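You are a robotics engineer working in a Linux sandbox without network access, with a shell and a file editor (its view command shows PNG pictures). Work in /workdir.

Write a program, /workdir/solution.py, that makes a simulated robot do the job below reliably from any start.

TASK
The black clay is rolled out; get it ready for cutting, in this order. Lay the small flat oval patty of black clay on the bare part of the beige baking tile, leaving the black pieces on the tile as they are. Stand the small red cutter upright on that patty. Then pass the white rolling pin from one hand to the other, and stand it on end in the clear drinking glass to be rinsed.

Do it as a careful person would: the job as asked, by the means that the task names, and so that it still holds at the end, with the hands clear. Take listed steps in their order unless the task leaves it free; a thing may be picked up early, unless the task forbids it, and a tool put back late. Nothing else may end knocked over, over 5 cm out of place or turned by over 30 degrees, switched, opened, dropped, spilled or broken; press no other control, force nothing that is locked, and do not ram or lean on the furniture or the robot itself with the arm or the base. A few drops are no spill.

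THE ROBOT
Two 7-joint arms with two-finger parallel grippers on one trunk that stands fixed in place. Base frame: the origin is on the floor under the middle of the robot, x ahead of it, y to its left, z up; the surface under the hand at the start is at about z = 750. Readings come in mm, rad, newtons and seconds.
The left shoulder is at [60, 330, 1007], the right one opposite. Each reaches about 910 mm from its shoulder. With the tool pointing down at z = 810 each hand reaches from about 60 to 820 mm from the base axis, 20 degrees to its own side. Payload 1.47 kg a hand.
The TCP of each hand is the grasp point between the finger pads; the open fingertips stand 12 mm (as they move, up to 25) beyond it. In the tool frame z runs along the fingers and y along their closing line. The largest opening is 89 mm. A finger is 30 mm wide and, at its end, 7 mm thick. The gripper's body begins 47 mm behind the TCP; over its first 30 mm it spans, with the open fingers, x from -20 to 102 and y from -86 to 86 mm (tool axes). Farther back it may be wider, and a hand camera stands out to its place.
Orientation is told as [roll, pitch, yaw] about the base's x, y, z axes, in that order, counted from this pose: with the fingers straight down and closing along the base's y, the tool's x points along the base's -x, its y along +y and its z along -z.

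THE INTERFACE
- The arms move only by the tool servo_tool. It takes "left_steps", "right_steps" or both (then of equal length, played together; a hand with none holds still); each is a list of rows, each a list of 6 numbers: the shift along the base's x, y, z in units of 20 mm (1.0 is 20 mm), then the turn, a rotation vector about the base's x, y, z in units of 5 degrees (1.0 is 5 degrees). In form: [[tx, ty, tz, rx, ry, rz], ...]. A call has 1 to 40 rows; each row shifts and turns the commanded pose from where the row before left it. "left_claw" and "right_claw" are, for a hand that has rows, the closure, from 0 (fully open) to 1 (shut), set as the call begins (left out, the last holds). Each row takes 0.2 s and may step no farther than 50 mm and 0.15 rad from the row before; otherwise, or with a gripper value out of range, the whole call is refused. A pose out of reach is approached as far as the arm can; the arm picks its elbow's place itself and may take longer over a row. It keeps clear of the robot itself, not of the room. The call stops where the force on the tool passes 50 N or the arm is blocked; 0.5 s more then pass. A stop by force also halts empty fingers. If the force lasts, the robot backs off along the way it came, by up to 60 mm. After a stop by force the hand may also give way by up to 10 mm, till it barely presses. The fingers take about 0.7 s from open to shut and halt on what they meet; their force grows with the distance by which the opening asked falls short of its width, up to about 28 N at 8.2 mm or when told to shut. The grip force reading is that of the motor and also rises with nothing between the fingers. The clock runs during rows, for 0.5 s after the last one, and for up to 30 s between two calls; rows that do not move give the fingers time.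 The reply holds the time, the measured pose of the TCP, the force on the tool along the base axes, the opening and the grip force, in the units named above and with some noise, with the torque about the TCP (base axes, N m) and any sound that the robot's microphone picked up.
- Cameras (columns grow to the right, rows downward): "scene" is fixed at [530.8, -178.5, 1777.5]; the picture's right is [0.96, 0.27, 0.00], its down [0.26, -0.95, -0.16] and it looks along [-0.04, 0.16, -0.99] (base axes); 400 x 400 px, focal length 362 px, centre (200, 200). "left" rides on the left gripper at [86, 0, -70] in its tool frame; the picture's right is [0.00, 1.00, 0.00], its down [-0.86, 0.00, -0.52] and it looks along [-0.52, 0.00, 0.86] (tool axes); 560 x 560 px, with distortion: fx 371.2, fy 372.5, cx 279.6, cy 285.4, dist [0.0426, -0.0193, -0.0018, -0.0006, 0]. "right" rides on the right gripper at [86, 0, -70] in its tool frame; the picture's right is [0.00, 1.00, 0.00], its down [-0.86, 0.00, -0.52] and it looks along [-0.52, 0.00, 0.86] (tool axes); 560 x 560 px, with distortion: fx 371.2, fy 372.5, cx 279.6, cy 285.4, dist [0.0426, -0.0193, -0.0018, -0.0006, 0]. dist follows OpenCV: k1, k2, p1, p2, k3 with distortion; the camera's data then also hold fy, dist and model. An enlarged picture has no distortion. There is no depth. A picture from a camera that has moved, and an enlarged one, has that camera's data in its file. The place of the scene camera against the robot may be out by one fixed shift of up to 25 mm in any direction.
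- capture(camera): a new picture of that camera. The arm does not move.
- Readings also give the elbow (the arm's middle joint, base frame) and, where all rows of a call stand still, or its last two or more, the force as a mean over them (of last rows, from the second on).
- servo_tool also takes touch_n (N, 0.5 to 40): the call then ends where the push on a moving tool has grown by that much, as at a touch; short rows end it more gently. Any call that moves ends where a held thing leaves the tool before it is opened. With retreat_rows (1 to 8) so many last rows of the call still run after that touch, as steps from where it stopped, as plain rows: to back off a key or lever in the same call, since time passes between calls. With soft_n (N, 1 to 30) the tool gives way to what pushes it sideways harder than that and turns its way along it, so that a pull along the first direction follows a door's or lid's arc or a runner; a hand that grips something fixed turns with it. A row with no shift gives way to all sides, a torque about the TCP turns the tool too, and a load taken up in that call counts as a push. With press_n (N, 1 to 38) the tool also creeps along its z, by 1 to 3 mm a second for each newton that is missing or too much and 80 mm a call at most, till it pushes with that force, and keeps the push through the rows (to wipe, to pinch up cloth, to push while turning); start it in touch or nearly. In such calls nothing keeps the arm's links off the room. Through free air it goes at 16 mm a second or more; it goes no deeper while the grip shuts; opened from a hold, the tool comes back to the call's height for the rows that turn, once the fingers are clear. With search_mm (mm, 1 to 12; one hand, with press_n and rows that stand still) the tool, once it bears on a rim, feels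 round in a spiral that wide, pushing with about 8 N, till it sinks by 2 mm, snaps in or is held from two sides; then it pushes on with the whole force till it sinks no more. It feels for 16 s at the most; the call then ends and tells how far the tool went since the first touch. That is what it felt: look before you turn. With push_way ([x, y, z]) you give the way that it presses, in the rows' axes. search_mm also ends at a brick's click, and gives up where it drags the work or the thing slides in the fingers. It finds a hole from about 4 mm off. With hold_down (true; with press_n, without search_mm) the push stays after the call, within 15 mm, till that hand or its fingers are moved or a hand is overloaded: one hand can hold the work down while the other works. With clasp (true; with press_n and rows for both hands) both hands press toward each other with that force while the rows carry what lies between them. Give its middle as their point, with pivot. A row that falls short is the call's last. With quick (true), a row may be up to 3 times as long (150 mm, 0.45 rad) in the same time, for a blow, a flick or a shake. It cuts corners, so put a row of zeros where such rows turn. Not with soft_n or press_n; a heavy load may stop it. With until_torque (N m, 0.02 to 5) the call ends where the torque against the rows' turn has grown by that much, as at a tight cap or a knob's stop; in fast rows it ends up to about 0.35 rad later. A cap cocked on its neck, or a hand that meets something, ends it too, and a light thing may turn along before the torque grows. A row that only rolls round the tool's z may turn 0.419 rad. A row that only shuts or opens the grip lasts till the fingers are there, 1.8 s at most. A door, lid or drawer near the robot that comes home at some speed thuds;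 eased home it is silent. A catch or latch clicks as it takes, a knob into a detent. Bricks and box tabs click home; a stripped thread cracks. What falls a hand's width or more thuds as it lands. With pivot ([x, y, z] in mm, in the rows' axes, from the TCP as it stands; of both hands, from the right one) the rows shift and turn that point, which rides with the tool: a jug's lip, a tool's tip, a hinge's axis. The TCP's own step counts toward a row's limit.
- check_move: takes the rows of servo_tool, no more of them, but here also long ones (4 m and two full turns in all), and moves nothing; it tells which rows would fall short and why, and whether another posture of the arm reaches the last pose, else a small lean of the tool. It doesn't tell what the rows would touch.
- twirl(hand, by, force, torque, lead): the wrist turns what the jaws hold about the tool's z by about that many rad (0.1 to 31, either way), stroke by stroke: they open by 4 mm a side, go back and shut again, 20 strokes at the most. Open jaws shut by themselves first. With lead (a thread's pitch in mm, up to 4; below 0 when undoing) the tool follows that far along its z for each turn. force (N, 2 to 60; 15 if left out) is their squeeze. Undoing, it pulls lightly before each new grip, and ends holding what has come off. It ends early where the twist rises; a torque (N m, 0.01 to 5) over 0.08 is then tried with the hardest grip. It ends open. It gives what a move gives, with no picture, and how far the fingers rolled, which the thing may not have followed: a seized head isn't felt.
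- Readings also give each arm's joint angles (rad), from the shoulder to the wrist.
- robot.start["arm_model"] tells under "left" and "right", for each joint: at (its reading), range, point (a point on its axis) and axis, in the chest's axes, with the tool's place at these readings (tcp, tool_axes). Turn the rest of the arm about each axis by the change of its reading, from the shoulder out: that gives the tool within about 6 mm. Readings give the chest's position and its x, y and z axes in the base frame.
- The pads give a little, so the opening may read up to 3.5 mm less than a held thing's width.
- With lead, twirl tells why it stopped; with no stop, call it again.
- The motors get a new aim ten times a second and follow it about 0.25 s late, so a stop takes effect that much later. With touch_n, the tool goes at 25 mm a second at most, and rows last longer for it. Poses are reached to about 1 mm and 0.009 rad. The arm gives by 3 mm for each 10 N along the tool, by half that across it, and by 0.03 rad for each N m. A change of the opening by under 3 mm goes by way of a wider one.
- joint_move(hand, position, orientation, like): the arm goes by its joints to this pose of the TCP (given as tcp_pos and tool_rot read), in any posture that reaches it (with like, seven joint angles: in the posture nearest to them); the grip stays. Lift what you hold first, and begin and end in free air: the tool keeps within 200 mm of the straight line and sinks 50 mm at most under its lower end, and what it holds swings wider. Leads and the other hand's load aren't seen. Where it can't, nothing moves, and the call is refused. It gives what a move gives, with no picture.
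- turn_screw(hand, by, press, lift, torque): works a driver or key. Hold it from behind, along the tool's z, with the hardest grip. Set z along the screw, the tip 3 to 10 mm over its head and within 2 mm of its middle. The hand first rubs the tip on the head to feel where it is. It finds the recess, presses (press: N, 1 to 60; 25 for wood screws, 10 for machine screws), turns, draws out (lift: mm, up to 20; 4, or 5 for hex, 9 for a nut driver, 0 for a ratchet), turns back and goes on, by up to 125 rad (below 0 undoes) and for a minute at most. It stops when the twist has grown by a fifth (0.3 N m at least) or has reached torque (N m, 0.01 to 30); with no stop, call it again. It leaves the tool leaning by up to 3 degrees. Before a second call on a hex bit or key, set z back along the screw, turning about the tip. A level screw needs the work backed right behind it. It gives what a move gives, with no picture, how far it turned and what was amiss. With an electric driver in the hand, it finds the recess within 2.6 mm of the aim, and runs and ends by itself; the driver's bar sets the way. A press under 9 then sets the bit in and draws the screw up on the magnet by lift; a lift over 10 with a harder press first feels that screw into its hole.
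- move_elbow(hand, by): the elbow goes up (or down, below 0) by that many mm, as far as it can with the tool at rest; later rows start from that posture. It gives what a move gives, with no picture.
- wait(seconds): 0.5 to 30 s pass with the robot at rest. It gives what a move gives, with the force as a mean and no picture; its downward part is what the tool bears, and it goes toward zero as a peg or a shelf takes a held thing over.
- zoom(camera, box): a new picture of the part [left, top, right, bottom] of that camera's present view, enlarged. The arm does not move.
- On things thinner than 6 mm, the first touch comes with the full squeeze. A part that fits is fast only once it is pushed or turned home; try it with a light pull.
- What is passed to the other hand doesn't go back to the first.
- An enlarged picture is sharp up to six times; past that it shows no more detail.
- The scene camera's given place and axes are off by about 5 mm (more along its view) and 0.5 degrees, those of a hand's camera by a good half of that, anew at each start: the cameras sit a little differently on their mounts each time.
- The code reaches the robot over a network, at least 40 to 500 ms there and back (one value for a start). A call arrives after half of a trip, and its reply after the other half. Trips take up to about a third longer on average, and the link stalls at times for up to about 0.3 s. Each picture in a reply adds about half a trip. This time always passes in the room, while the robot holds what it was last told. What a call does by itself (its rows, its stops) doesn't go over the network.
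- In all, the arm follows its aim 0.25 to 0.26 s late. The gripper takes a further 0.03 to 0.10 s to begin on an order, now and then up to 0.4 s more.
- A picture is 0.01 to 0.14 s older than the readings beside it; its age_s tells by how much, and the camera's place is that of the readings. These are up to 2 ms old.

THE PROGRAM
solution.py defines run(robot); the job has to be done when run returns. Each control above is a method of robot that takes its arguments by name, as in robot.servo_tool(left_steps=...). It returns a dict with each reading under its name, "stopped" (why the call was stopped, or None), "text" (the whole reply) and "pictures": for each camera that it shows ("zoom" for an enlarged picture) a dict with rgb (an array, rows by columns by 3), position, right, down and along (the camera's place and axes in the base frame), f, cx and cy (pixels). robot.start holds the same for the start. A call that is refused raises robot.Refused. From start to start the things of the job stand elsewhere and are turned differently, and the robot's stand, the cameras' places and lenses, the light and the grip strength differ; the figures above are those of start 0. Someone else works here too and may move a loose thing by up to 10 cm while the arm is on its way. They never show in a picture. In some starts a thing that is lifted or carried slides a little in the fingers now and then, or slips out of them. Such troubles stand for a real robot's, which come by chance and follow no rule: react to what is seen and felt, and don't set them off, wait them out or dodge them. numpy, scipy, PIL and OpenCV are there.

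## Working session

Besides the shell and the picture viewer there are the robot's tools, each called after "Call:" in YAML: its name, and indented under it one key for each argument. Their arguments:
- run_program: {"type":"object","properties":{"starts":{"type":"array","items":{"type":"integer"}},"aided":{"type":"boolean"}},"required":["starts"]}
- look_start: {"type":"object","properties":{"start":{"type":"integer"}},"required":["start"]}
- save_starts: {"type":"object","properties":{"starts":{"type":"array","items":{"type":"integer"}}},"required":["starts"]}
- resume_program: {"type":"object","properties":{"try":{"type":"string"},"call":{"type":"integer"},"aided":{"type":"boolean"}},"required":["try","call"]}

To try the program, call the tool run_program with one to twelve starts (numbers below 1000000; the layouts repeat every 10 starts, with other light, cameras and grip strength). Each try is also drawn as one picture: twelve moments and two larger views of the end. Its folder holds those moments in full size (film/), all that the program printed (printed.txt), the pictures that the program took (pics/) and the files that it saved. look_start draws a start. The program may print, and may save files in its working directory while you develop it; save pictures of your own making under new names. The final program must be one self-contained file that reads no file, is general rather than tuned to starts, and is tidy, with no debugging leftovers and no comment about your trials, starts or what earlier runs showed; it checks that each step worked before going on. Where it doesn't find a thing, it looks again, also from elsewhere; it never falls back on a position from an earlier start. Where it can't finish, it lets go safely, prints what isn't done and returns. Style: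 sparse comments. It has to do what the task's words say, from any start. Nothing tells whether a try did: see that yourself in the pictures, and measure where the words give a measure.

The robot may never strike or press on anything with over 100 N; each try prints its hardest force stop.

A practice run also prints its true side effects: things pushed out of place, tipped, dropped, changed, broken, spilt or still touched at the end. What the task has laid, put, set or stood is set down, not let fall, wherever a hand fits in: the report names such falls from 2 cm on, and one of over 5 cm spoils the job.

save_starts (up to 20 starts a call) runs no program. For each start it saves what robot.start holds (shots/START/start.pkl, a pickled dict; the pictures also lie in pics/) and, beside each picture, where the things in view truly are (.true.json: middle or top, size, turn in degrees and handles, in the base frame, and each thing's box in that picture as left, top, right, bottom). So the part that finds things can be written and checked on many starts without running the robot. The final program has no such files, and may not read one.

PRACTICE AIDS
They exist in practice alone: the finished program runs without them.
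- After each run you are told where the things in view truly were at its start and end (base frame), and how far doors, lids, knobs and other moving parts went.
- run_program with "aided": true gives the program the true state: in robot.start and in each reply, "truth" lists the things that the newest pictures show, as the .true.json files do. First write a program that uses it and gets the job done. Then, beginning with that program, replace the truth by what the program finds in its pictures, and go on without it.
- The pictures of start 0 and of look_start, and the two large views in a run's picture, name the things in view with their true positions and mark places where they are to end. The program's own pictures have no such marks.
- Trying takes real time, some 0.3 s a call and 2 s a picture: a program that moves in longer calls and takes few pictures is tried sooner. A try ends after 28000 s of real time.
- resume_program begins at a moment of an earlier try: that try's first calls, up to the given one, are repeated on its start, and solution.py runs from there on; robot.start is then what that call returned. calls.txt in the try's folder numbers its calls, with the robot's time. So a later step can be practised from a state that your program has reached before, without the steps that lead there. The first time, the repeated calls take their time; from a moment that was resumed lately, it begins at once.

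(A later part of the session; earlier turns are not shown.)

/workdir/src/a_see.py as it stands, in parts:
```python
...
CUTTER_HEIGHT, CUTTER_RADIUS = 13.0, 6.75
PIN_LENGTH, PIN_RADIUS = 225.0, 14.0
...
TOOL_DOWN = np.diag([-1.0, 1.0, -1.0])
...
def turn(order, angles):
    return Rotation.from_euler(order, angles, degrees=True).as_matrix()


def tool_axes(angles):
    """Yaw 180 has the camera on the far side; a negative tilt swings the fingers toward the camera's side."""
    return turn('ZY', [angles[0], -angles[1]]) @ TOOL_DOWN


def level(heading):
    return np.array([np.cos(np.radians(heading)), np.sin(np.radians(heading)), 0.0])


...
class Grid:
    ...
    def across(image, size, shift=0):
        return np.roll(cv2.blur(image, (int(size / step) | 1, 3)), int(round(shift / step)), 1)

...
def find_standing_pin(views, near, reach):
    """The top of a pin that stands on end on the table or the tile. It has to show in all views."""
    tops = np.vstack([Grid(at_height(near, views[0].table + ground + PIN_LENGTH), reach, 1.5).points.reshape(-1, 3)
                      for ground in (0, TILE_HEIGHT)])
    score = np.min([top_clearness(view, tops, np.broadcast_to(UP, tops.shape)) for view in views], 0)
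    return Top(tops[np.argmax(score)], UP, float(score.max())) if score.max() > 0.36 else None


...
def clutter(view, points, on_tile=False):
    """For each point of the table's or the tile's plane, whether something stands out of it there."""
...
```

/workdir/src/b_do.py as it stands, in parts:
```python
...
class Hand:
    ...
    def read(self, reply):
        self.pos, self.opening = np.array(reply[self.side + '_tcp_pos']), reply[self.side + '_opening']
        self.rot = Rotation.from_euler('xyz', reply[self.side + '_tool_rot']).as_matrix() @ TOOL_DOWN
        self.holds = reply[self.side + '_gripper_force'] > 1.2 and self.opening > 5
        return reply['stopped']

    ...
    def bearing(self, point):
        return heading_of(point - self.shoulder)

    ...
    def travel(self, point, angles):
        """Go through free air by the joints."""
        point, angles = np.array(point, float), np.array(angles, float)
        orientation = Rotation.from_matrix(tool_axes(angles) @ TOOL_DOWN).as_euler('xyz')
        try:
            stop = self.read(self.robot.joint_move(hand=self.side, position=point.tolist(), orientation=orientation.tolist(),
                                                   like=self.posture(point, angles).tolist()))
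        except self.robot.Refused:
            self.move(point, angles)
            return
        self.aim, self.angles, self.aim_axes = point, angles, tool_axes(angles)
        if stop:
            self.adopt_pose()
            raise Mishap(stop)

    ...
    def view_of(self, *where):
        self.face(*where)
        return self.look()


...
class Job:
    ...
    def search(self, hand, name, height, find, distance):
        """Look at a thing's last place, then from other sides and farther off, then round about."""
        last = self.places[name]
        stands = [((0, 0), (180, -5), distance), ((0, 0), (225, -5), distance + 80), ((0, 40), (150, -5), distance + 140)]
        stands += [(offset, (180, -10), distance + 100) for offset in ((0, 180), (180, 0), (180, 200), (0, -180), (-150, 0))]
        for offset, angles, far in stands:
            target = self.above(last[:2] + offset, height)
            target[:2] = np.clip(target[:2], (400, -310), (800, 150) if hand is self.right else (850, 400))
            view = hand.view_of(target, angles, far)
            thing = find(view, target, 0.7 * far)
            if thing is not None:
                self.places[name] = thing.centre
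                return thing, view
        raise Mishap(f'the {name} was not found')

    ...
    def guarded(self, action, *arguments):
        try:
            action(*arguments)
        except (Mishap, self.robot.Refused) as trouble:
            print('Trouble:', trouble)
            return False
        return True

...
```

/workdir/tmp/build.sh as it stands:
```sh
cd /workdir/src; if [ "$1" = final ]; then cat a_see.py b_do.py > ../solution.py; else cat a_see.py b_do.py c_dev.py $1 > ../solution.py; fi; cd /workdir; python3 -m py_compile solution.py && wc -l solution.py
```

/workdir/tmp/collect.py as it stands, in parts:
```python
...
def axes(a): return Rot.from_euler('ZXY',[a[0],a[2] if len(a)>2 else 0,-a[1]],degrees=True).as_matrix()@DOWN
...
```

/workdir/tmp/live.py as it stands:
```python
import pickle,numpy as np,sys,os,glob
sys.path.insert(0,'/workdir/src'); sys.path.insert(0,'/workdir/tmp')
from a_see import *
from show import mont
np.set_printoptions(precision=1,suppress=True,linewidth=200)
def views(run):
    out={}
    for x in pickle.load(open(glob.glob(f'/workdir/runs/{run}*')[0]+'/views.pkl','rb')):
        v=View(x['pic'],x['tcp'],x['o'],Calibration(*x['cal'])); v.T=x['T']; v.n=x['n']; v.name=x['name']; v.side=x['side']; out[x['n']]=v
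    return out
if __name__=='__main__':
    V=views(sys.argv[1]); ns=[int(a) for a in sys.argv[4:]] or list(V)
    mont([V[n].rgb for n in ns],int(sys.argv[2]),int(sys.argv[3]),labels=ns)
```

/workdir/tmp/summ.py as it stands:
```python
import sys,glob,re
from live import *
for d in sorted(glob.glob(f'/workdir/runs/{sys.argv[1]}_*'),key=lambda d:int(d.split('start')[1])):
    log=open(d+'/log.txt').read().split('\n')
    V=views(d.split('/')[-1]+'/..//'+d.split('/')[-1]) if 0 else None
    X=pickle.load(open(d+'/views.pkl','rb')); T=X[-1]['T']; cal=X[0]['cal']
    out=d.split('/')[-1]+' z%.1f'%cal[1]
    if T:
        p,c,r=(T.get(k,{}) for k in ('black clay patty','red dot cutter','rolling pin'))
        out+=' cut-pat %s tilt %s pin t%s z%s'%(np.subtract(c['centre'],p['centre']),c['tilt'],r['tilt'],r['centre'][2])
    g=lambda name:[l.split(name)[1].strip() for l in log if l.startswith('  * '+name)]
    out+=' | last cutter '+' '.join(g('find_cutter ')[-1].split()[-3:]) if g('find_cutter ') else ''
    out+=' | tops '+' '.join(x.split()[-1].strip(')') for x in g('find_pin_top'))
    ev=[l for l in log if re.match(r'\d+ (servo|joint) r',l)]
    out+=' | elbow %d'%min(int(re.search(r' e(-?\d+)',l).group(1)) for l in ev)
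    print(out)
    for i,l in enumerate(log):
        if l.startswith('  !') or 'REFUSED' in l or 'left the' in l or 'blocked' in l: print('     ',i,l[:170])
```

View /workdir/runs/029_start43/film.png

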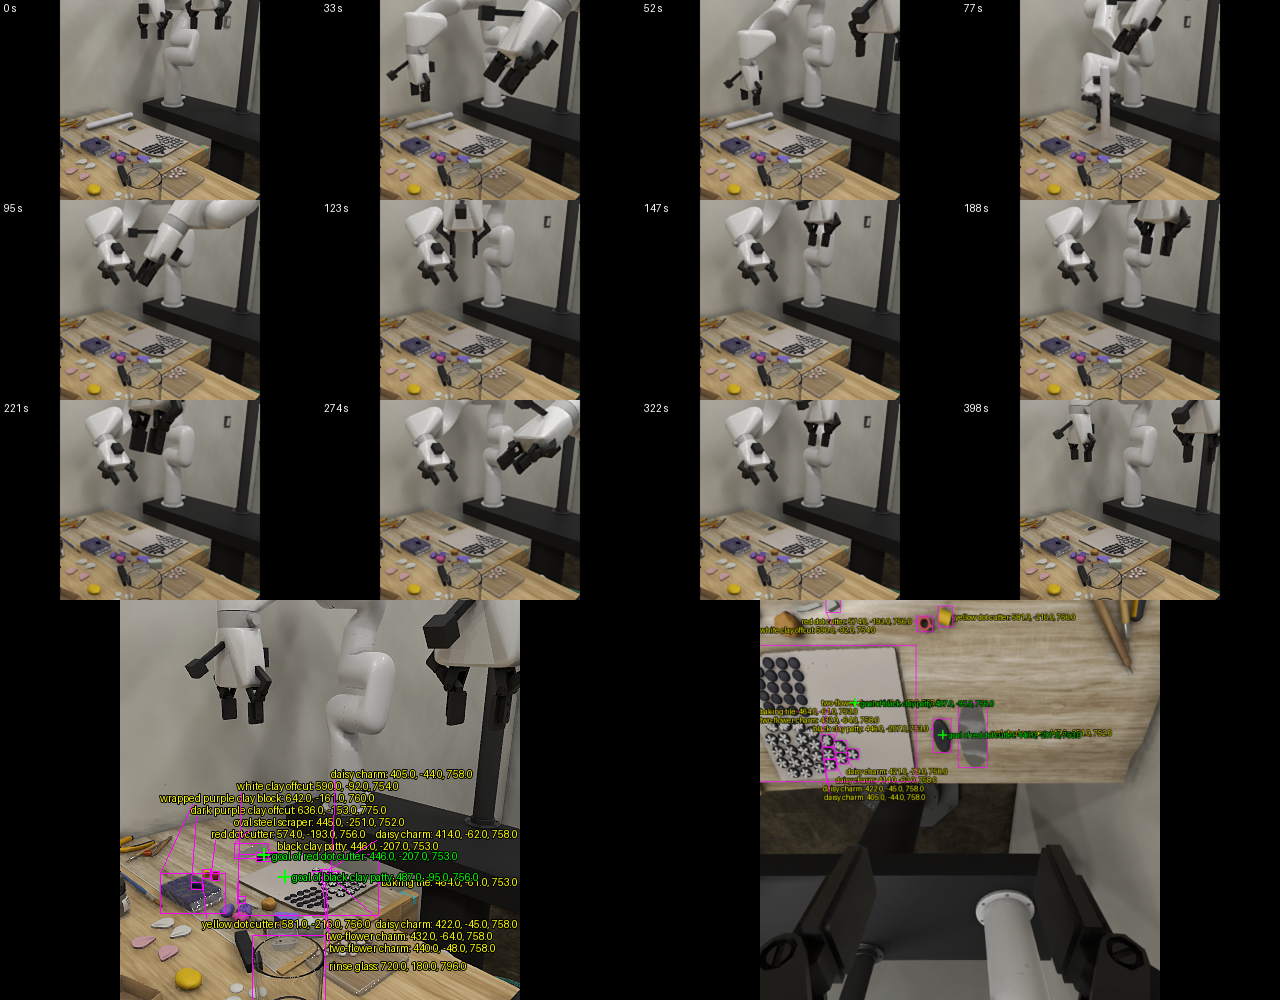

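```bash
cd /workdir && for d in runs/024_start4* runs/02[5-7]_start*; do echo -n "$(basename $d): "; python3 - $d <<'E'
import sys,re
L=open(sys.argv[1]+'/log.txt').read().split('\n')
i=[k for k,l in enumerate(L) if 'shows_held_patty' in l or l.startswith('  * lay_patty')]
if not i: print(); sys.exit()
j=[k for k in range(i[0]) if 'best_grasp' in L[k]][-1]
out=[]
for l in L[j:i[0]]:
    m=re.match(r'\d+ servo r \[(.*?)\] o([\d.]+) f([\d.]+)',l)
    if m: out.append('%s/%s/%s'%(m.group(1).split()[-1],m.group(2),m.group(3)))
print(L[j].split('best_grasp')[1],' '.join(out[-6:]))
E
done; cat tmp/pw.py
```

```text
024_start40:  (189.99, 0, 31) 791.4/30.6/0.0 789.9/30.6/0.1 776.3/30.6/0.2 776.4/20.6/2.9 810.9/20.3/2.4 814.9/20.3/2.3
024_start41:  (190.00, 0, 31) 789.6/30.8/0.0 790.6/30.8/0.0 776.2/30.8/0.0 776.4/20.7/1.4 810.4/20.7/2.3 813.4/20.7/1.8
024_start42:  (190.10, 0, 31) 789.9/30.7/0.0 791.1/30.7/0.1 777.4/30.7/0.1 777.5/20.8/2.0 810.4/20.1/1.5 814.9/20.1/1.8
024_start43:  (189.87, 0, 31) 803.6/30.7/0.1 789.8/30.7/0.1 777.3/30.7/0.0 777.4/20.3/2.1 810.6/20.3/1.8 814.1/20.3/2.3
024_start44:  (189.94, 0, 31) 788.9/30.6/0.1 790.2/30.6/0.1 775.2/30.6/0.0 775.3/20.6/2.9 810./20.6/2.7 814.2/20.6/2.1
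024_start45:  (190.09, 0, 31) 775.4/24.7/0.1 775.3/21.3/0.1 775.4/18.5/0.5 775.3/16.5/4.4 810.2/16.5/3.6 816./16.5/4.1
024_start46:  (190.32, 0, 31) 803.5/30.7/0.1 789.9/30.7/0.0 776.1/30.7/0.1 776.3/20.9/2.5 809.9/20.3/2.3 812.9/20.3/3.1
024_start47:  (189.88, 0, 31) 788.8/30.7/0.1 789.9/30.7/0.0 776.5/30.7/0.0 776.6/20.8/1.6 810.8/20.8/2.5 813.8/20.8/2.3
024_start48:  (189.83, 0, 31) 803.7/31.2/0.1 790./31.2/0.0 775.5/31.2/0.1 775.7/20.6/2.4 810.3/20.6/2.2 814./20.6/2.2
024_start49:  (189.79, 0, 31) 802.4/30.9/0.0 790.1/30.9/0.2 776.9/30.9/0.1 777./20.5/2.7 809.1/20.5/2.1 813.3/20.5/2.4
025_start32:  (189.80, 0, 31) 788.6/30.6/0.1 789.8/30.6/0.1 775.8/30.6/0.1 776.3/20.8/2.3 809./20.8/2.0 813.6/20.8/1.8
025_start34:  (190.16, 0, 31) 790.5/30.9/0.1 776.1/30.9/0.0 776.5/23.8/0.1 776.5/16.5/4.4 809./16.5/3.8 814.2/16.5/4.4
025_start36:  (189.91, 0, 31) 803.5/30.9/0.0 789.5/30.9/0.1 777.1/30.9/0.0 777.2/20.4/2.1 810.3/20.4/2.0 814./20.4/1.9
025_start37:  (190.10, 0, 31) 789./31.3/0.0 789.9/31.3/0.1 775.6/31.3/0.0 775.9/20.4/2.6 809.4/20.4/2.3 813.4/20.4/2.4
026_start32:  (189.92, 0, 31) 789.1/31.0/0.1 790./31.0/0.1 775.9/31.0/0.1 776.1/20.8/1.7 809.7/20.8/2.2 814.2/20.8/1.6
026_start34:  (190.03, 0, 31) 790.6/30.8/0.0 776.6/30.8/0.1 777./24.3/0.1 777./17.4/1.9 810.7/17.4/1.9 813.5/17.4/1.5
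026_start36:  (190.47, 0, 31) 790.2/30.9/0.0 790./30.9/0.0 775.3/30.9/0.0 775.5/20.8/2.4 810.1/20.6/2.2 812.6/20.6/2.2
026_start37:  (190.17, 0, 31) 803.6/31.3/0.1 790.1/31.3/0.0 775.8/31.3/0.0 776./20.5/2.9 810./20.5/2.6 814./20.5/2.5
027_start32:  (189.72, 0, 31) 790./30.7/0.1 790.1/30.7/0.0 777.6/30.7/0.1 777.7/20.3/1.5 810./20.3/1.5 815.1/20.3/1.6
027_start34:  (190.31, 0, 31) 775.8/30.6/0.1 775.8/24.0/0.2 775.8/17.1/1.0 775.8/14.8/5.7 809.8/14.8/5.7 813.5/14.8/5.6
027_start36:  (190.39, 0, 31) 804.4/31.0/0.1 790./31.0/0.0 776.5/31.0/0.1 776.6/20.4/2.3 810.8/20.4/1.9 814.1/20.4/2.2
027_start37:  (189.92, 0, 31) 790.2/31.5/0.0 790.3/31.5/0.0 775.9/31.5/0.0 775.9/20.6/2.1 809.8/20.6/2.6 813.7/20.6/2.5
from live import *
import sys
ims=[];lab=[]
for spec in sys.argv[1:]:
    r,ns=spec.split(':'); V=views(r)
    for n in map(int,ns.split(',')):
        v=V[n]; t=v.T['black clay patty']; c=np.array(t['centre'],float); k=np.array(t['corners'],float)
        h=heading_of(k[0]+k[1]-k[2]-k[3])
        g=Grid(c+[0,0,2],32,0.2,h+90); im,_=v.sample(g.points)
        im=np.clip((im/255)**0.6*255,0,255)
        ims.append(im); lab.append(f'{r[-7:]} {n}')
mont(ims,4,320,labels=lab)
```

```bash
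cd /workdir && cat src/t1.py src/t1b.py; for r in 017 018 019; do echo == $r; cut -c1-220 runs/${r}_start34/printed.txt | head -24; done; ls runs | grep -E "^02[0-3]"
```

```text
def run(robot):
    h = Hand(robot, 'right')
    c = at_height(h.pos, 754.0); yaw = h.angles[0]
    def width():
        v = h.picture(robot.capture(camera='right'), 'right')
        g = Grid(c, 20, 0.1, yaw); im, _ = v.sample(g.points)
        prof = shade(im)[g.middle - 30:g.middle + 30].mean(0)
        lo = np.median(prof[g.middle - 30:g.middle + 30]); m = prof < lo + 0.3
        lab, _ = ndimage.label(m)
        return (lab == lab[g.middle]).sum() * 0.1
    def order(o):
        r = robot.servo_tool(right_steps=[[0] * 6] * 3, right_claw=1 - o / 89); h.read(r)
        return '%.1f->%.1f/%.1f%s' % (o, h.opening, r['right_gripper_force'], '(L)' if r['stopped'] else '')
    order(35); print('w0', width())
    for seq in SEQS:
        out = [order(o) for o in seq]; order(35)
        w = width()
        print(*out, 'w %.1f' % w)
        if w < 15: break
SEQS = [(31, 25)] * 3 + [(31, 24)] * 3 + [(31, 23)] * 4 + [(31, 22.3)] * 5 + [(31, 21.5)] * 5 + [(31, 20.5)] * 5 + [(31, 19.8)] * 6
SEQS = [(31, 22.3, 21.5, 20.7)] * 12
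== 017
start 73.1 [395.6, -207.0, 776.0] [0.1, 0.4, 0.7] 31.3 0.1 None
grip 75.1 [395.9, -207.1, 775.3] [-0.4, -0.1, -0.3] 24.3 0.2 stopped in row 3 (right hand): the held thing left the tool; the commanded pose is now the measured one
time_s: 75.1
left_tcp_pos: [479.6, 249.9, 1100.0]
left_tool_rot: [-0.002, 0.0, 3.14]
left_wrist_force: [0.3, 0.2, 0.0]
left_mean force: [-0.19, -0.07, -0.09]
left_moment: [-0.01, 0.03, -0.02]
left_opening: 88.8
left_gripper_force: 0.0
left_joint angles: [-0.051, -0.173, 0.215, 1.841, 0.035, 1.47, 0.155]
left_elbow: [60.3, 318.9, 1304.2]
right_tcp_pos: [395.9, -207.1, 775.3]
right_tool_rot: [-0.004, -0.002, -2.962]
right_wrist_force: [-0.4, -0.1, -0.3]
right_mean force: [-0.05, -0.07, 0.25]
right_moment: [-0.02, -0.01, 0.02]
right_opening: 24.3
right_gripper_force: 0.2
right_joint angles: [-0.0
wait 76.3 [395.9, -207.1, 775.3] [-0.2, 0.8, -0.3] 19.3 0.1 None
wait 77.5 [395.9, -207.1, 775.3] [0.0, 1.2, -0.2] 19.3 0.1 None
wait 78.7 [395.9, -207.1, 775.3] [-0.2, 0.0, 0.2] 19.3 0.2 None
== 018
grip25 74.6 776.0 24.7 0.0 None [756.0]
grip19.8 76.8 775.4 21.6 0.1 stopped in row 3 (right hand): the held thing left the tool; the commanded pose is now the measured one [757.0]
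wait 78.3 775.4 19.6 0.0 None [757.0]
lift 79.8 808.7 19.6 0.0 None [757.0]
carry 82.3 806.8 19.6 0.1 None [757.0]
== 019
up 74.4 776.9 31.3 0.1 None [756.0]
grip19.8 76.4 776.5 19.7 0.0 stopped in row 3 (right hand): the held thing left the tool; the commanded pose is now the measured one [757.0]
wait 77.6 776.5 19.7 0.1 None [757.0]
lift 79.3 809.1 19.7 0.0 None [757.0]
020_start34
021_start34
021_start37
022_start37
023_start37
```

```bash
cd /workdir && for r in 020_start34 021_start34 021_start37 022_start37 023_start37; do echo == $r; cut -c1-150 runs/$r/printed.txt | head -36; done
```

```text
== 020_start34
22.3 74.6 22.7 0.1  [756.0]
21.5 76.3 20.8 2.6  [756.0]
20.7 77.9 20.8 2.3  [756.0]
19.9 79.6 20.8 2.1  [756.0]
19 81.5 19.3 3.4  [757.0]
18 83.1 19.3 2.9  [757.0]
17 85.5 16.3 4.1  [758.0]
lift 87.3 16.3 4.2  [789.0]
== 021_start34
Trouble: injected drop
Trouble: injected drop
Trouble: something is in the way of the fingers
Trouble: something is in the way of the fingers
Trouble: something is in the way of the fingers
Trouble: something is in the way of the fingers
Trouble: something is in the way of the fingers
Trouble: something is in the way of the fingers
Trouble: something is in the way of the fingers
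Trouble: something is in the way of the fingers
Not done: stand the cutter on the patty; pass the rolling pin over and stand it in the glass
== 021_start37
Trouble: injected drop
Trouble: the patty is not between the fingers
Trouble: stopped in row 6 (right hand): the arm was blocked (forearm on something outside); the commanded pose is now the measured one
Trouble: the patty is not where it was
Trouble: the patty is not where it was
Trouble: the patty is not where it was
Trouble: the patty is not where it was
Trouble: the patty is not where it was
Trouble: the patty is not where it was
Trouble: the patty is not where it was
Trouble: the patty is not where it was
Not done: stand the cutter on the patty; pass the rolling pin over and stand it in the glass
== 022_start37
w0 22.700000000000003
31.0->31.4/0.0 25.0->25.0/0.1 w 22.8
31.0->31.2/0.0 25.0->25.2/0.1 w 22.7
31.0->31.3/0.0 25.0->25.3/0.1 w 22.6
31.0->31.2/0.0 24.0->24.3/0.0 w 22.5
31.0->31.4/0.1 24.0->24.4/0.0 w 22.5
31.0->31.0/0.1 24.0->24.2/0.1 w 22.5
31.0->31.1/0.0 23.0->23.3/0.2 w 22.5
31.0->31.2/0.0 23.0->23.0/0.1 w 22.7
31.0->31.2/0.1 23.0->23.3/0.0 w 22.6
31.0->31.0/0.0 23.0->22.9/0.0 w 22.5
31.0->30.8/0.1 22.3->22.4/0.1 w 22.8
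31.0->30.4/0.0 22.3->22.9/0.7 w 22.8
31.0->30.1/0.0 22.3->22.9/0.3 w 22.7
31.0->30.8/0.0 22.3->22.6/0.0 w 26.6
31.0->30.9/0.0 22.3->23.1/0.0 w 22.7
31.0->30.7/0.1 21.5->22.2/0.7 w 22.8
31.0->31.3/0.1 21.5->21.5/1.5 w 26.9
31.0->30.2/0.0 21.5->22.0/0.9 w 26.9
31.0->30.8/0.1 21.5->20.4/2.9 w 26.4
31.0->31.3/0.1 21.5->21.8/0.7 w 26.6
31.0->30.5/0.0 20.5->21.1/1.7 w 26.5
31.0->31.2/0.1 20.5->21.0/2.3 w 26.5
31.0->30.9/0.0 20.5->20.9/1.2 w 26.6
31.0->31.1/0.1 20.5->20.7/1.6 w 26.5
31.0->30.5/0.1 20.5->21.0/0.9 w 26.4
31.0->31.2/0.0 19.8->20.3/2.7 w 26.4
31.0->31.1/0.0 19.8->20.4/1.9 w 26.3
31.0->31.2/0.0 19.8->20.5/2.7 w 26.2
31.0->31.0/0.0 19.8->20.2/2.6 w 26.3
31.0->31.1/0.0 19.8->20.5/2.4 w 26.2
31.0->31.0/0.1 19.8->20.4/2.7 w 26.2
== 023_start37
w0 26.900000000000002
31.0->31.4/0.0 22.3->22.2/0.6 21.5->19.7/2.8 20.7->21.2/0.5 w 28.3
31.0->31.0/0.1 22.3->22.1/0.0 21.5->22.1/0.0 20.7->21.1/0.6 w 28.2
31.0->31.1/0.1 22.3->22.4/0.0 21.5->22.4/0.2 20.7->20.7/0.5 w 28.3
31.0->30.6/0.1 22.3->22.1/0.0 21.5->22.1/0.1 20.7->21.3/0.4 w 28.2
31.0->31.0/0.0 22.3->22.4/0.1 21.5->22.4/0.1 20.7->20.8/1.1 w 28.2
31.0->30.8/0.1 22.3->22.7/0.0 21.5->21.5/0.0 20.7->21.8/0.0(L) w 24.6
31.0->30.9/0.1 22.3->22.1/0.1 21.5->22.1/0.1 20.7->21.1/0.1 w 18.7
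31.0->30.8/0.0 22.3->22.1/0.0 21.5->22.1/0.1 20.7->20.5/0.1 w 18.7
31.0->31.1/0.1 22.3->22.5/0.0 21.5->22.5/0.1 20.7->21.0/0.1 w 18.7
31.0->30.9/0.1 22.3->22.9/0.1 21.5->21.6/0.0 20.7->20.4/0.2 w 18.5
31.0->31.2/0.1 22.3->22.5/0.0 21.5->22.5/0.1 20.7->20.3/0.0 w 18.6
31.0->31.2/0.0 22.3->22.5/0.0 21.5->22.5/0.0 20.7->20.6/0.0 w 24.5
```

```bash
cd /workdir && sed -i 's/except (Mishap, self.robot.Refused) as trouble:/except (Mishap, self.robot.Refused, ValueError) as trouble:/' src/b_do.py && sh tmp/build.sh final && (python3 -m pyflakes solution.py || true); awk 'length>120 {print FILENAME":"FNR": "length": "$0}' src/a_see.py src/b_do.py; python3 - <<'E'
import ast,re
s=open('/workdir/solution.py').read(); t=ast.parse(s)
names=[n.name for n in ast.walk(t) if isinstance(n,(ast.FunctionDef,ast.ClassDef))]+[x.id for n in ast.walk(t) if isinstance(n,ast.Assign) for tg in n.targets for x in ast.walk(tg) if isinstance(x,ast.Name)]
print([n for n in set(names) if len(re.findall(r'\b'+n+r'\b',s))<2])
E
```

```text
1178 solution.py
src/a_see.py:151: 122:         self.centre, self.step, self.axes = np.array(centre, float), step, np.array([level(heading), level(heading + 90)])
src/a_see.py:253: 121:     """The widest plain pale circle that has black pieces beside it. With a patty, that and the cutter are overlooked."""
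src/a_see.py:311: 122:     """Fit the cutter's silhouette to (view, outline) pairs. Spread: of the guess, in shift and in turn about its axes."""
src/a_see.py:333: 130:     """The cutter's pose in enlarged pictures from two sides: standing, lying or upside down, with its middle near that height."""
src/a_see.py:394: 122:         score = cv2.boxFilter(votes, -1, (1, int(PIN_LENGTH / step) | 1), normalize=False, borderType=cv2.BORDER_CONSTANT)
src/a_see.py:504: 121:     return int(clutter(view, point + along[..., None] * level(yaw) + across[..., None] * level(yaw + 90), on_tile).sum())
src/b_do.py:29: 123:         self.angles = np.array([np.degrees(np.arctan2(-m[0, 1], m[1, 1])) % 360, np.degrees(np.arctan2(m[2, 0], m[2, 2]))])
src/b_do.py:56: 125:             stop = self.read(self.robot.joint_move(hand=self.side, position=point.tolist(), orientation=orientation.tolist(),
src/b_do.py:204: 121:         if not (np.abs(found.mount[:3]).max() < 15 and np.abs(found.mount[3:]).max() < 0.03 and np.isfinite(found.tint)):
src/b_do.py:220: 122:         stands = [((0, 0), (180, -5), distance), ((0, 0), (225, -5), distance + 80), ((0, 40), (150, -5), distance + 140)]
src/b_do.py:221: 125:         stands += [(offset, (180, -10), distance + 100) for offset in ((0, 180), (180, 0), (180, 200), (0, -180), (-150, 0))]
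src/b_do.py:265: 127:         choices = [(yaw, shift, opening, 8 * abs(shift) + 25 * (31 - opening)) for shift in (0, -6, 6) for opening in (31, 28)]
src/b_do.py:447: 121:         return cutter.axes[2, 2] > 0.975 and abs(height - CUTTER_HEIGHT / 2) < 3 and np.hypot(along / 14, across / 5) < 1
src/b_do.py:452: 129:         """Take the lying pin with its middle at one of these shifts along the tool's x. Gives that middle in the tool's axes."""
src/b_do.py:525: 131:         top = find_standing_pin([hand.view_of(last, (180 + hand.bearing(last) + off, -56), 300, 0) for off in (-25, 15)], last, 70)
['run']
python3.13: No module named pyflakes
```

```bash
cd /workdir && python3 - <<'E'
def rep(p, pairs):
    s=open(p).read()
    for a,b in pairs:
        assert s.count(a)==1,(a,s.count(a))
        s=s.replace(a,b)
    open(p,'w').write(s)
rep('src/a_see.py',[
("        self.centre, self.step, self.axes = np.array(centre, float), step, np.array([level(heading), level(heading + 90)])\n        self.middle = int(half / step)\n",
 "        self.centre, self.step, self.middle = np.array(centre, float), step, int(half / step)\n        self.axes = np.array([level(heading), level(heading + 90)])\n"),
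("The widest plain pale circle that has black pieces beside it. With a patty, that and the cutter are overlooked.",
 "The widest plain pale circle with black pieces beside it. A given patty and the cutter are overlooked."),
("Fit the cutter's silhouette to (view, outline) pairs. Spread: of the guess, in shift and in turn about its axes.",
 "Fit the cutter's silhouette to (view, outline) pairs. Spread: how far the guess may shift and turn."),
("The cutter's pose in enlarged pictures from two sides: standing, lying or upside down, with its middle near that height.",
 "The cutter's pose, standing, lying or upside down, in enlarged pictures from two sides."),
("        score = cv2.boxFilter(votes, -1, (1, int(PIN_LENGTH / step) | 1), normalize=False, borderType=cv2.BORDER_CONSTANT)\n",
 "        window = 1, int(PIN_LENGTH / step) | 1\n        score = cv2.boxFilter(votes, -1, window, normalize=False, borderType=cv2.BORDER_CONSTANT)\n"),
("    return int(clutter(view, point + along[..., None] * level(yaw) + across[..., None] * level(yaw + 90), on_tile).sum())",
 "    points = point + along[..., None] * level(yaw) + across[..., None] * level(yaw + 90)\n    return int(clutter(view, points, on_tile).sum())"),
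])
rep('src/b_do.py',[
("        self.angles = np.array([np.degrees(np.arctan2(-m[0, 1], m[1, 1])) % 360, np.degrees(np.arctan2(m[2, 0], m[2, 2]))])\n",
 "        yaw, tilt = np.degrees([np.arctan2(-m[0, 1], m[1, 1]), np.arctan2(m[2, 0], m[2, 2])])\n        self.angles = np.array([yaw % 360, tilt])\n"),
("""        orientation = Rotation.from_matrix(tool_axes(angles) @ TOOL_DOWN).as_euler('xyz')
        try:
            stop = self.read(self.robot.joint_move(hand=self.side, position=point.tolist(), orientation=orientation.tolist(),
""","""        orientation = Rotation.from_matrix(tool_axes(angles) @ TOOL_DOWN).as_euler('xyz').tolist()
        try:
            stop = self.read(self.robot.joint_move(hand=self.side, position=point.tolist(), orientation=orientation,
"""),
("        if not (np.abs(found.mount[:3]).max() < 15 and np.abs(found.mount[3:]).max() < 0.03 and np.isfinite(found.tint)):\n",
 "        if not (np.all(np.abs(found.mount) < np.repeat([15, 0.03], 3)) and np.isfinite(found.tint)):\n"),
("""        stands = [((0, 0), (180, -5), distance), ((0, 0), (225, -5), distance + 80), ((0, 40), (150, -5), distance + 140)]
        stands += [(offset, (180, -10), distance + 100) for offset in ((0, 180), (180, 0), (180, 200), (0, -180), (-150, 0))]
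        for offset, angles, far in stands:
""","""        stands = [((0, 0), (180, -5), 0), ((0, 0), (225, -5), 80), ((0, 40), (150, -5), 140)]
        stands += [(offset, (180, -10), 100) for offset in ((0, 180), (180, 0), (180, 200), (0, -180), (-150, 0))]
        for offset, angles, farther in stands:
"""),
("""            view = hand.view_of(target, angles, far)
            thing = find(view, target, 0.7 * far)
""","""            view = hand.view_of(target, angles, distance + farther)
            thing = find(view, target, 0.7 * (distance + farther))
"""),
("        choices = [(yaw, shift, opening, 8 * abs(shift) + 25 * (31 - opening)) for shift in (0, -6, 6) for opening in (31, 28)]\n",
 "        choices = [(yaw, shift, opening, 8 * abs(shift) + 25 * (31 - opening))\n                   for shift in (0, -6, 6) for opening in (31, 28)]\n"),
("        return cutter.axes[2, 2] > 0.975 and abs(height - CUTTER_HEIGHT / 2) < 3 and np.hypot(along / 14, across / 5) < 1\n",
 "        upright = cutter.axes[2, 2] > 0.975\n        return upright and abs(height - CUTTER_HEIGHT / 2) < 3 and np.hypot(along / 14, across / 5) < 1\n"),
("Take the lying pin with its middle at one of these shifts along the tool's x. Gives that middle in the tool's axes.",
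 "Take the lying pin at one of these shifts from its middle. Gives that middle in the tool's axes."),
("        top = find_standing_pin([hand.view_of(last, (180 + hand.bearing(last) + off, -56), 300, 0) for off in (-25, 15)], last, 70)\n",
 "        views = [hand.view_of(last, (180 + hand.bearing(last) + off, -56), 300, 0) for off in (-25, 15)]\n        top = find_standing_pin(views, last, 70)\n"),
])
E
sh tmp/build.sh; awk 'length>120 {print FILENAME":"FNR": "length}' src/a_see.py src/b_do.py; cat src/f2.py
```

```text
1245 solution.py

# fault injection
def drop(hand, at, yaw, tilt, height):
    hand.swivel(yaw)
    hand.move(at_height(at, hand.aim[2]), (yaw, 0), step=15)
    if tilt: hand.move(hand.aim, (yaw, tilt))
    hand.move(at_height(at, height), step=15)
    hand.grip(hand.opening + 8); hand.move(hand.aim, rest=4); hand.source = None
    print('  # injected drop', file=_log)
    raise Mishap('injected drop')
_count = {}
def once(name, n=1):
    _count[name] = _count.get(name, 0) + 1
    return _count[name] <= n
_sc = Job.set_cutter
def set_cutter(s, held):
    if once('cutter'):
        g = s.places['glass']; p = s.patty.centre
        if g[1] > 300 and g[0] > 780: drop(s.right, p + [-10, -14, 0], 190, -62, 795)      # 7
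        if g[1] > 350: drop(s.right, p + [0, -12, 0], 150, -55, 800)      # 6
        if g[1] > 300: _count['invert'] = -1; drop(s.right, np.array([560., -310, 0]), 180, -55, 783)
        drop(s.right, s.places['cutter'] + [-35, -14, 0], 150, -62, 783)
    return _sc(s, held)
Job.set_cutter = set_cutter
_tc = Job.turn_cutter
def turn_cutter(s, cutter, view):
    if _count.get('invert') == -1:
        _count['invert'] = 0; h = s.right
        yaw = heading_of(cutter.axes[:, 2]) % 360
        s.pick_cutter(cutter, (yaw, 12), -11, 24, 0.8)
        drop(h, np.array([540., -320, 0]), 180, -66, 780)
    return _tc(s, cutter, view)
Job.turn_cutter = turn_cutter
def rinse_pin(s): raise SystemExit
Job.rinse_pin = rinse_pin
_run2 = run
def run(robot):
    try: _run2(robot)
    except SystemExit: print('reached the pin')
```

```bash
cd /workdir && sh tmp/build.sh f2.py
```

```text
1284 solution.py
```

Call:
run_program:
  starts: [52,54,56,57]
  aided: true

```text
start 52: the program ran to its end; ended at 330 s after 235 calls; force stops 0; side effects: none; picture: runs/030_start52/film.png
truly, at the start (base frame, mm): black clay patty middle [396.0, -257.0, 753.0]; baking tile top [437.0, -145.0, 756.0], turned -90.0 degrees; red dot cutter middle [524.0, -243.0, 756.0], turned -90.0 degrees; rolling pin middle [480.0, -320.0, 764.0], turned -90.0 degrees; rinse glass middle [707.0, 321.0, 796.0], turned 5.0 degrees; oval steel scraper middle [395.0, -301.0, 752.0], turned 8.0 degrees; daisy charm middle [391.0, -23.0, 758.0], turned -90.0 degrees; daisy charm middle [374.0, -26.0, 758.0], turned -90.0 degrees; daisy charm middle [356.0, -25.0, 758.0], turned -90.0 degrees; cream clay bead middle [477.0, 91.0, 753.0], turned -80.0 degrees; two-flower charm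 middle [409.0, -29.0, 758.0], turned -160.0 degrees; pink clay bead middle [479.0, 78.0, 753.0], turned -105.0 degrees; yellow dot cutter middle [531.0, -266.0, 756.0], turned -105.0 degrees; small white clay bead middle [482.0, 67.0, 753.0], turned -90.0 degrees; daisy charm middle [392.0, -40.0, 758.0], turned -90.0 degrees; cream clay bead middle [491.0, 86.0, 753.0], turned -20.0 degrees
truly, at the end (base frame, mm): black clay patty middle [440.0, -150.0, 759.0]; baking tile top [437.0, -145.0, 756.0], turned -90.0 degrees; red dot cutter middle [440.0, -150.0, 769.0], turned 30.0 degrees; rolling pin middle [480.0, -320.0, 764.0], turned -90.0 degrees; rinse glass middle [707.0, 321.0, 796.0], turned 5.0 degrees; baking tile middle [414.0, -111.0, 753.0], turned -90.0 degrees; two-flower charm middle [382.0, -114.0, 758.0], turned -150.0 degrees; plain black clay disc middle [442.0, -80.0, 758.0]; plain black clay disc middle [456.0, -81.0, 758.0]; plain black clay disc middle [470.0, -84.0, 758.0]; daisy charm middle [371.0, -129.0, 758.0], turned -90.0 degrees; two-flower charm middle [390.0, -98.0, 758.0], turned -60.0 degrees; plain black clay disc middle [427.0, -78.0, 758.0]; plain black clay disc middle [484.0, -84.0, 758.0]; two-flower charm middle [401.0, -81.0, 758.0], turned -100.0 degrees; daisy charm middle [364.0, -112.0, 758.0], turned -90.0 degrees
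truly, parts that move: clay scale tare button slides from 0 (shut) to 2 (open) mm: -0 at the start, -0 to -0 on the way, -0 at the end; UV lamp start key slides from 0 (shut) to 2 (open) mm: -0 at the start, -0 to -0 on the way, -0 at the end
Trouble: injected drop
Trouble: injected drop
reached the pin

start 54: the program ran to its end; ended at 285 s after 207 calls; force stops 0; side effects: none; picture: runs/030_start54/film.png
truly, at the start (base frame, mm): black clay patty middle [396.0, -207.0, 753.0]; baking tile top [437.0, -95.0, 756.0], turned -90.0 degrees; red dot cutter middle [524.0, -193.0, 756.0], turned -90.0 degrees; rolling pin middle [475.0, -324.0, 764.0], turned -2.0 degrees; rinse glass middle [670.0, 180.0, 796.0], turned -90.0 degrees; oval steel scraper middle [395.0, -251.0, 752.0], turned 8.0 degrees; daisy charm middle [391.0, 27.0, 758.0], turned -90.0 degrees; daisy charm middle [374.0, 24.0, 758.0], turned -90.0 degrees; daisy charm middle [356.0, 25.0, 758.0], turned -90.0 degrees; ball stylus middle [520.0, -403.0, 755.0], turned 41.0 degrees; two-flower charm middle [409.0, 21.0, 758.0], turned -160.0 degrees; daisy charm middle [392.0, 10.0, 758.0], turned -90.0 degrees; daisy charm middle [375.0, 6.0, 758.0], turned -90.0 degrees; daisy charm middle [357.0, 6.0, 758.0], turned -90.0 degrees; daisy charm middle [341.0, 13.0, 758.0], turned -90.0 degrees; two-flower charm middle [411.0, 3.0, 758.0], turned -80.0 degrees
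truly, at the end (base frame, mm): black clay patty middle [441.0, -99.0, 759.0]; baking tile top [437.0, -95.0, 756.0], turned -90.0 degrees; red dot cutter middle [441.0, -100.0, 769.0], turned 30.0 degrees; rolling pin middle [475.0, -324.0, 764.0], turned -2.0 degrees; rinse glass middle [670.0, 180.0, 796.0], turned -90.0 degrees; baking tile middle [414.0, -61.0, 753.0], turned -90.0 degrees; two-flower charm middle [382.0, -64.0, 758.0], turned -150.0 degrees; plain black clay disc middle [456.0, -31.0, 758.0]; plain black clay disc middle [442.0, -30.0, 758.0]; plain black clay disc middle [470.0, -34.0, 758.0]; daisy charm middle [371.0, -79.0, 758.0], turned -90.0 degrees; two-flower charm middle [390.0, -48.0, 758.0], turned -60.0 degrees; plain black clay disc middle [427.0, -28.0, 758.0]; plain black clay disc middle [484.0, -34.0, 758.0]; two-flower charm middle [401.0, -31.0, 758.0], turned -100.0 degrees; plain black clay disc middle [456.0, -16.0, 758.0]
truly, parts that move: clay scale tare button slides from 0 (shut) to 2 (open) mm: -0 at the start, -0 to -0 on the way, -0 at the end; UV lamp start key slides from 0 (shut) to 2 (open) mm: -0 at the start, -0 to -0 on the way, -0 at the end
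Trouble: injected drop
reached the pin

start 56: the program ran to its end; ended at 231 s after 143 calls; force stops 0; side effects: none; picture: runs/030_start56/film.png
truly, at the start (base frame, mm): black clay patty middle [396.0, -207.0, 753.0]; baking tile top [437.0, -95.0, 756.0], turned -90.0 degrees; red dot cutter middle [524.0, -193.0, 756.0], turned -90.0 degrees; rolling pin middle [430.0, -307.0, 764.0], turned -5.0 degrees; rinse glass middle [704.0, 373.0, 796.0], turned 178.0 degrees; oval steel scraper middle [395.0, -251.0, 752.0], turned 8.0 degrees; yellow dot cutter middle [531.0, -216.0, 756.0], turned -105.0 degrees; daisy charm middle [371.0, -79.0, 758.0], turned -90.0 degrees; two-flower charm middle [382.0, -64.0, 758.0], turned -150.0 degrees; dark purple clay offcut middle [586.0, -153.0, 775.0]; daisy charm middle [364.0, -62.0, 758.0], turned -90.0 degrees; baking tile middle [414.0, -61.0, 753.0], turned -90.0 degrees; two-flower charm middle [390.0, -48.0, 758.0], turned -60.0 degrees; daisy charm middle [372.0, -45.0, 758.0], turned -90.0 degrees; daisy charm middle [355.0, -44.0, 758.0], turned -90.0 degrees; two-flower charm middle [401.0, -31.0, 758.0], turned -100.0 degrees
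truly, at the end (base frame, mm): black clay patty middle [439.0, -100.0, 759.0]; baking tile top [437.0, -95.0, 756.0], turned -90.0 degrees; red dot cutter middle [437.0, -101.0, 769.0], turned 45.0 degrees; rolling pin middle [430.0, -307.0, 764.0], turned -5.0 degrees; rinse glass middle [704.0, 373.0, 796.0], turned 178.0 degrees; baking tile middle [414.0, -61.0, 753.0], turned -90.0 degrees; two-flower charm middle [382.0, -64.0, 758.0], turned -150.0 degrees; daisy charm middle [371.0, -79.0, 758.0], turned -90.0 degrees; two-flower charm middle [390.0, -48.0, 758.0], turned -60.0 degrees; plain black clay disc middle [442.0, -30.0, 758.0]; plain black clay disc middle [456.0, -31.0, 758.0]; plain black clay disc middle [470.0, -34.0, 758.0]; plain black clay disc middle [427.0, -28.0, 758.0]; two-flower charm middle [401.0, -31.0, 758.0], turned -100.0 degrees; plain black clay disc middle [484.0, -34.0, 758.0]; daisy charm middle [364.0, -62.0, 758.0], turned -90.0 degrees
truly, parts that move: clay scale tare button slides from 0 (shut) to 2 (open) mm: -0 at the start, -0 to -0 on the way, -0 at the end; UV lamp start key slides from 0 (shut) to 2 (open) mm: -0 at the start, -0 to -0 on the way, -0 at the end
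Trouble: injected drop
reached the pin

start 57: the program ran to its end; ended at 354 s after 212 calls; force stops 0; side effects: none; picture: runs/030_start57/film.png
truly, at the start (base frame, mm): black clay patty middle [496.0, -257.0, 753.0]; baking tile top [537.0, -145.0, 756.0], turned -90.0 degrees; red dot cutter middle [624.0, -243.0, 756.0], turned -90.0 degrees; rolling pin middle [580.0, -320.0, 764.0], turned -90.0 degrees; rinse glass middle [808.0, 326.0, 796.0], turned -10.0 degrees; daisy charm middle [471.0, -129.0, 758.0], turned -90.0 degrees; daisy charm middle [464.0, -112.0, 758.0], turned -90.0 degrees; daisy charm middle [455.0, -94.0, 758.0], turned -90.0 degrees; daisy charm middle [456.0, -26.0, 758.0], turned -90.0 degrees; daisy charm middle [449.0, -77.0, 758.0], turned -90.0 degrees; daisy charm middle [441.0, -37.0, 758.0], turned -90.0 degrees; two-flower charm middle [482.0, -114.0, 758.0], turned -150.0 degrees; daisy charm middle [472.0, -95.0, 758.0], turned -90.0 degrees; daisy charm middle [474.0, -26.0, 758.0], turned -90.0 degrees; daisy charm middle [467.0, -78.0, 758.0], turned -90.0 degrees; daisy charm middle [442.0, -55.0, 758.0], turned -90.0 degrees
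truly, at the end (base frame, mm): black clay patty middle [541.0, -149.0, 759.0]; baking tile top [537.0, -145.0, 756.0], turned -90.0 degrees; red dot cutter middle [541.0, -148.0, 769.0], turned -150.0 degrees; rolling pin middle [580.0, -320.0, 764.0], turned -90.0 degrees; rinse glass middle [808.0, 326.0, 796.0], turned -10.0 degrees; baking tile middle [514.0, -111.0, 753.0], turned -90.0 degrees; two-flower charm middle [482.0, -114.0, 758.0], turned -150.0 degrees; plain black clay disc middle [556.0, -81.0, 758.0]; plain black clay disc middle [542.0, -80.0, 758.0]; plain black clay disc middle [570.0, -84.0, 758.0]; plain black clay disc middle [527.0, -78.0, 758.0]; two-flower charm middle [490.0, -98.0, 758.0], turned -60.0 degrees; daisy charm middle [471.0, -129.0, 758.0], turned -90.0 degrees; plain black clay disc middle [584.0, -84.0, 758.0]; two-flower charm middle [501.0, -81.0, 758.0], turned -100.0 degrees; plain black clay disc middle [556.0, -66.0, 758.0]
truly, parts that move: clay scale tare button slides from 0 (shut) to 2 (open) mm: -0 at the start, -0 to -0 on the way, -0 at the end; sheeter thickness dial turns from 0 (shut) to 100 (open) degrees: 0 at the start, 0 to 0 on the way, 0 at the end
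Trouble: injected drop
reached the pin
```

```bash
cd /workdir && ls runs | tail -5 && cd tmp && python3 summ.py 030; cd .. && sh tmp/build.sh && rm -rf src_v4 && cp -r src src_v4
```

```text
029_start43
030_start52
030_start54
030_start56
030_start57
030_start52 z750.0 cut-pat [ 0.  0. 10.] tilt 1 pin t0 z764.0 | last cutter t2 e10 m0.18 | tops  | elbow -340
030_start54 z749.5 cut-pat [ 0. -1. 10.] tilt 1 pin t0 z764.0 | last cutter t2 e10 m0.18 | tops  | elbow -336
030_start56 z749.8 cut-pat [-2. -1. 10.] tilt 3 pin t0 z764.0 | last cutter t6 e25 m0.16 | tops  | elbow -328
030_start57 z749.6 cut-pat [ 0.  1. 10.] tilt 0 pin t0 z764.0 | last cutter t3 e12 m0.18 | tops  | elbow -354
1245 solution.py
```

```bash
cd /workdir && sh tmp/build.sh final && cp solution.py final_v4.py && grep -n "truth\|open(\|pickle" solution.py; tail -30 solution.py
```

```text
1184 solution.py
        except (Mishap, self.robot.Refused, ValueError) as trouble:
            print('Trouble:', trouble)
            return False
        return True

    def work(self):
        steps = [(self.survey, 'look over the table'), (self.lay_patty, 'lay the patty on the tile'),
                 (self.stand_cutter, 'stand the cutter on the patty'),
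                 (self.rinse_pin, 'pass the rolling pin over and stand it in the glass')]
        tries = [3, 7, 9, 6, 0]
        step = 0

        def advance():
            nonlocal step
            step = self.next_step()

        while tries[step]:
            tries[step] -= 1
            if not self.guarded(steps[step][0]):
                self.guarded(self.recover)
            self.guarded(advance)
        if self.hanging:
            self.guarded(self.park_pin)
        self.guarded(self.left.travel, self.LEFT_REST, (180, 0))
        self.guarded(self.right.travel, self.RIGHT_REST, (180, 0))
        print('Not done: ' + '; '.join(words for _, words in steps[step:]) if steps[step:] else 'Done.')


def run(robot):
    Job(robot).work()
```

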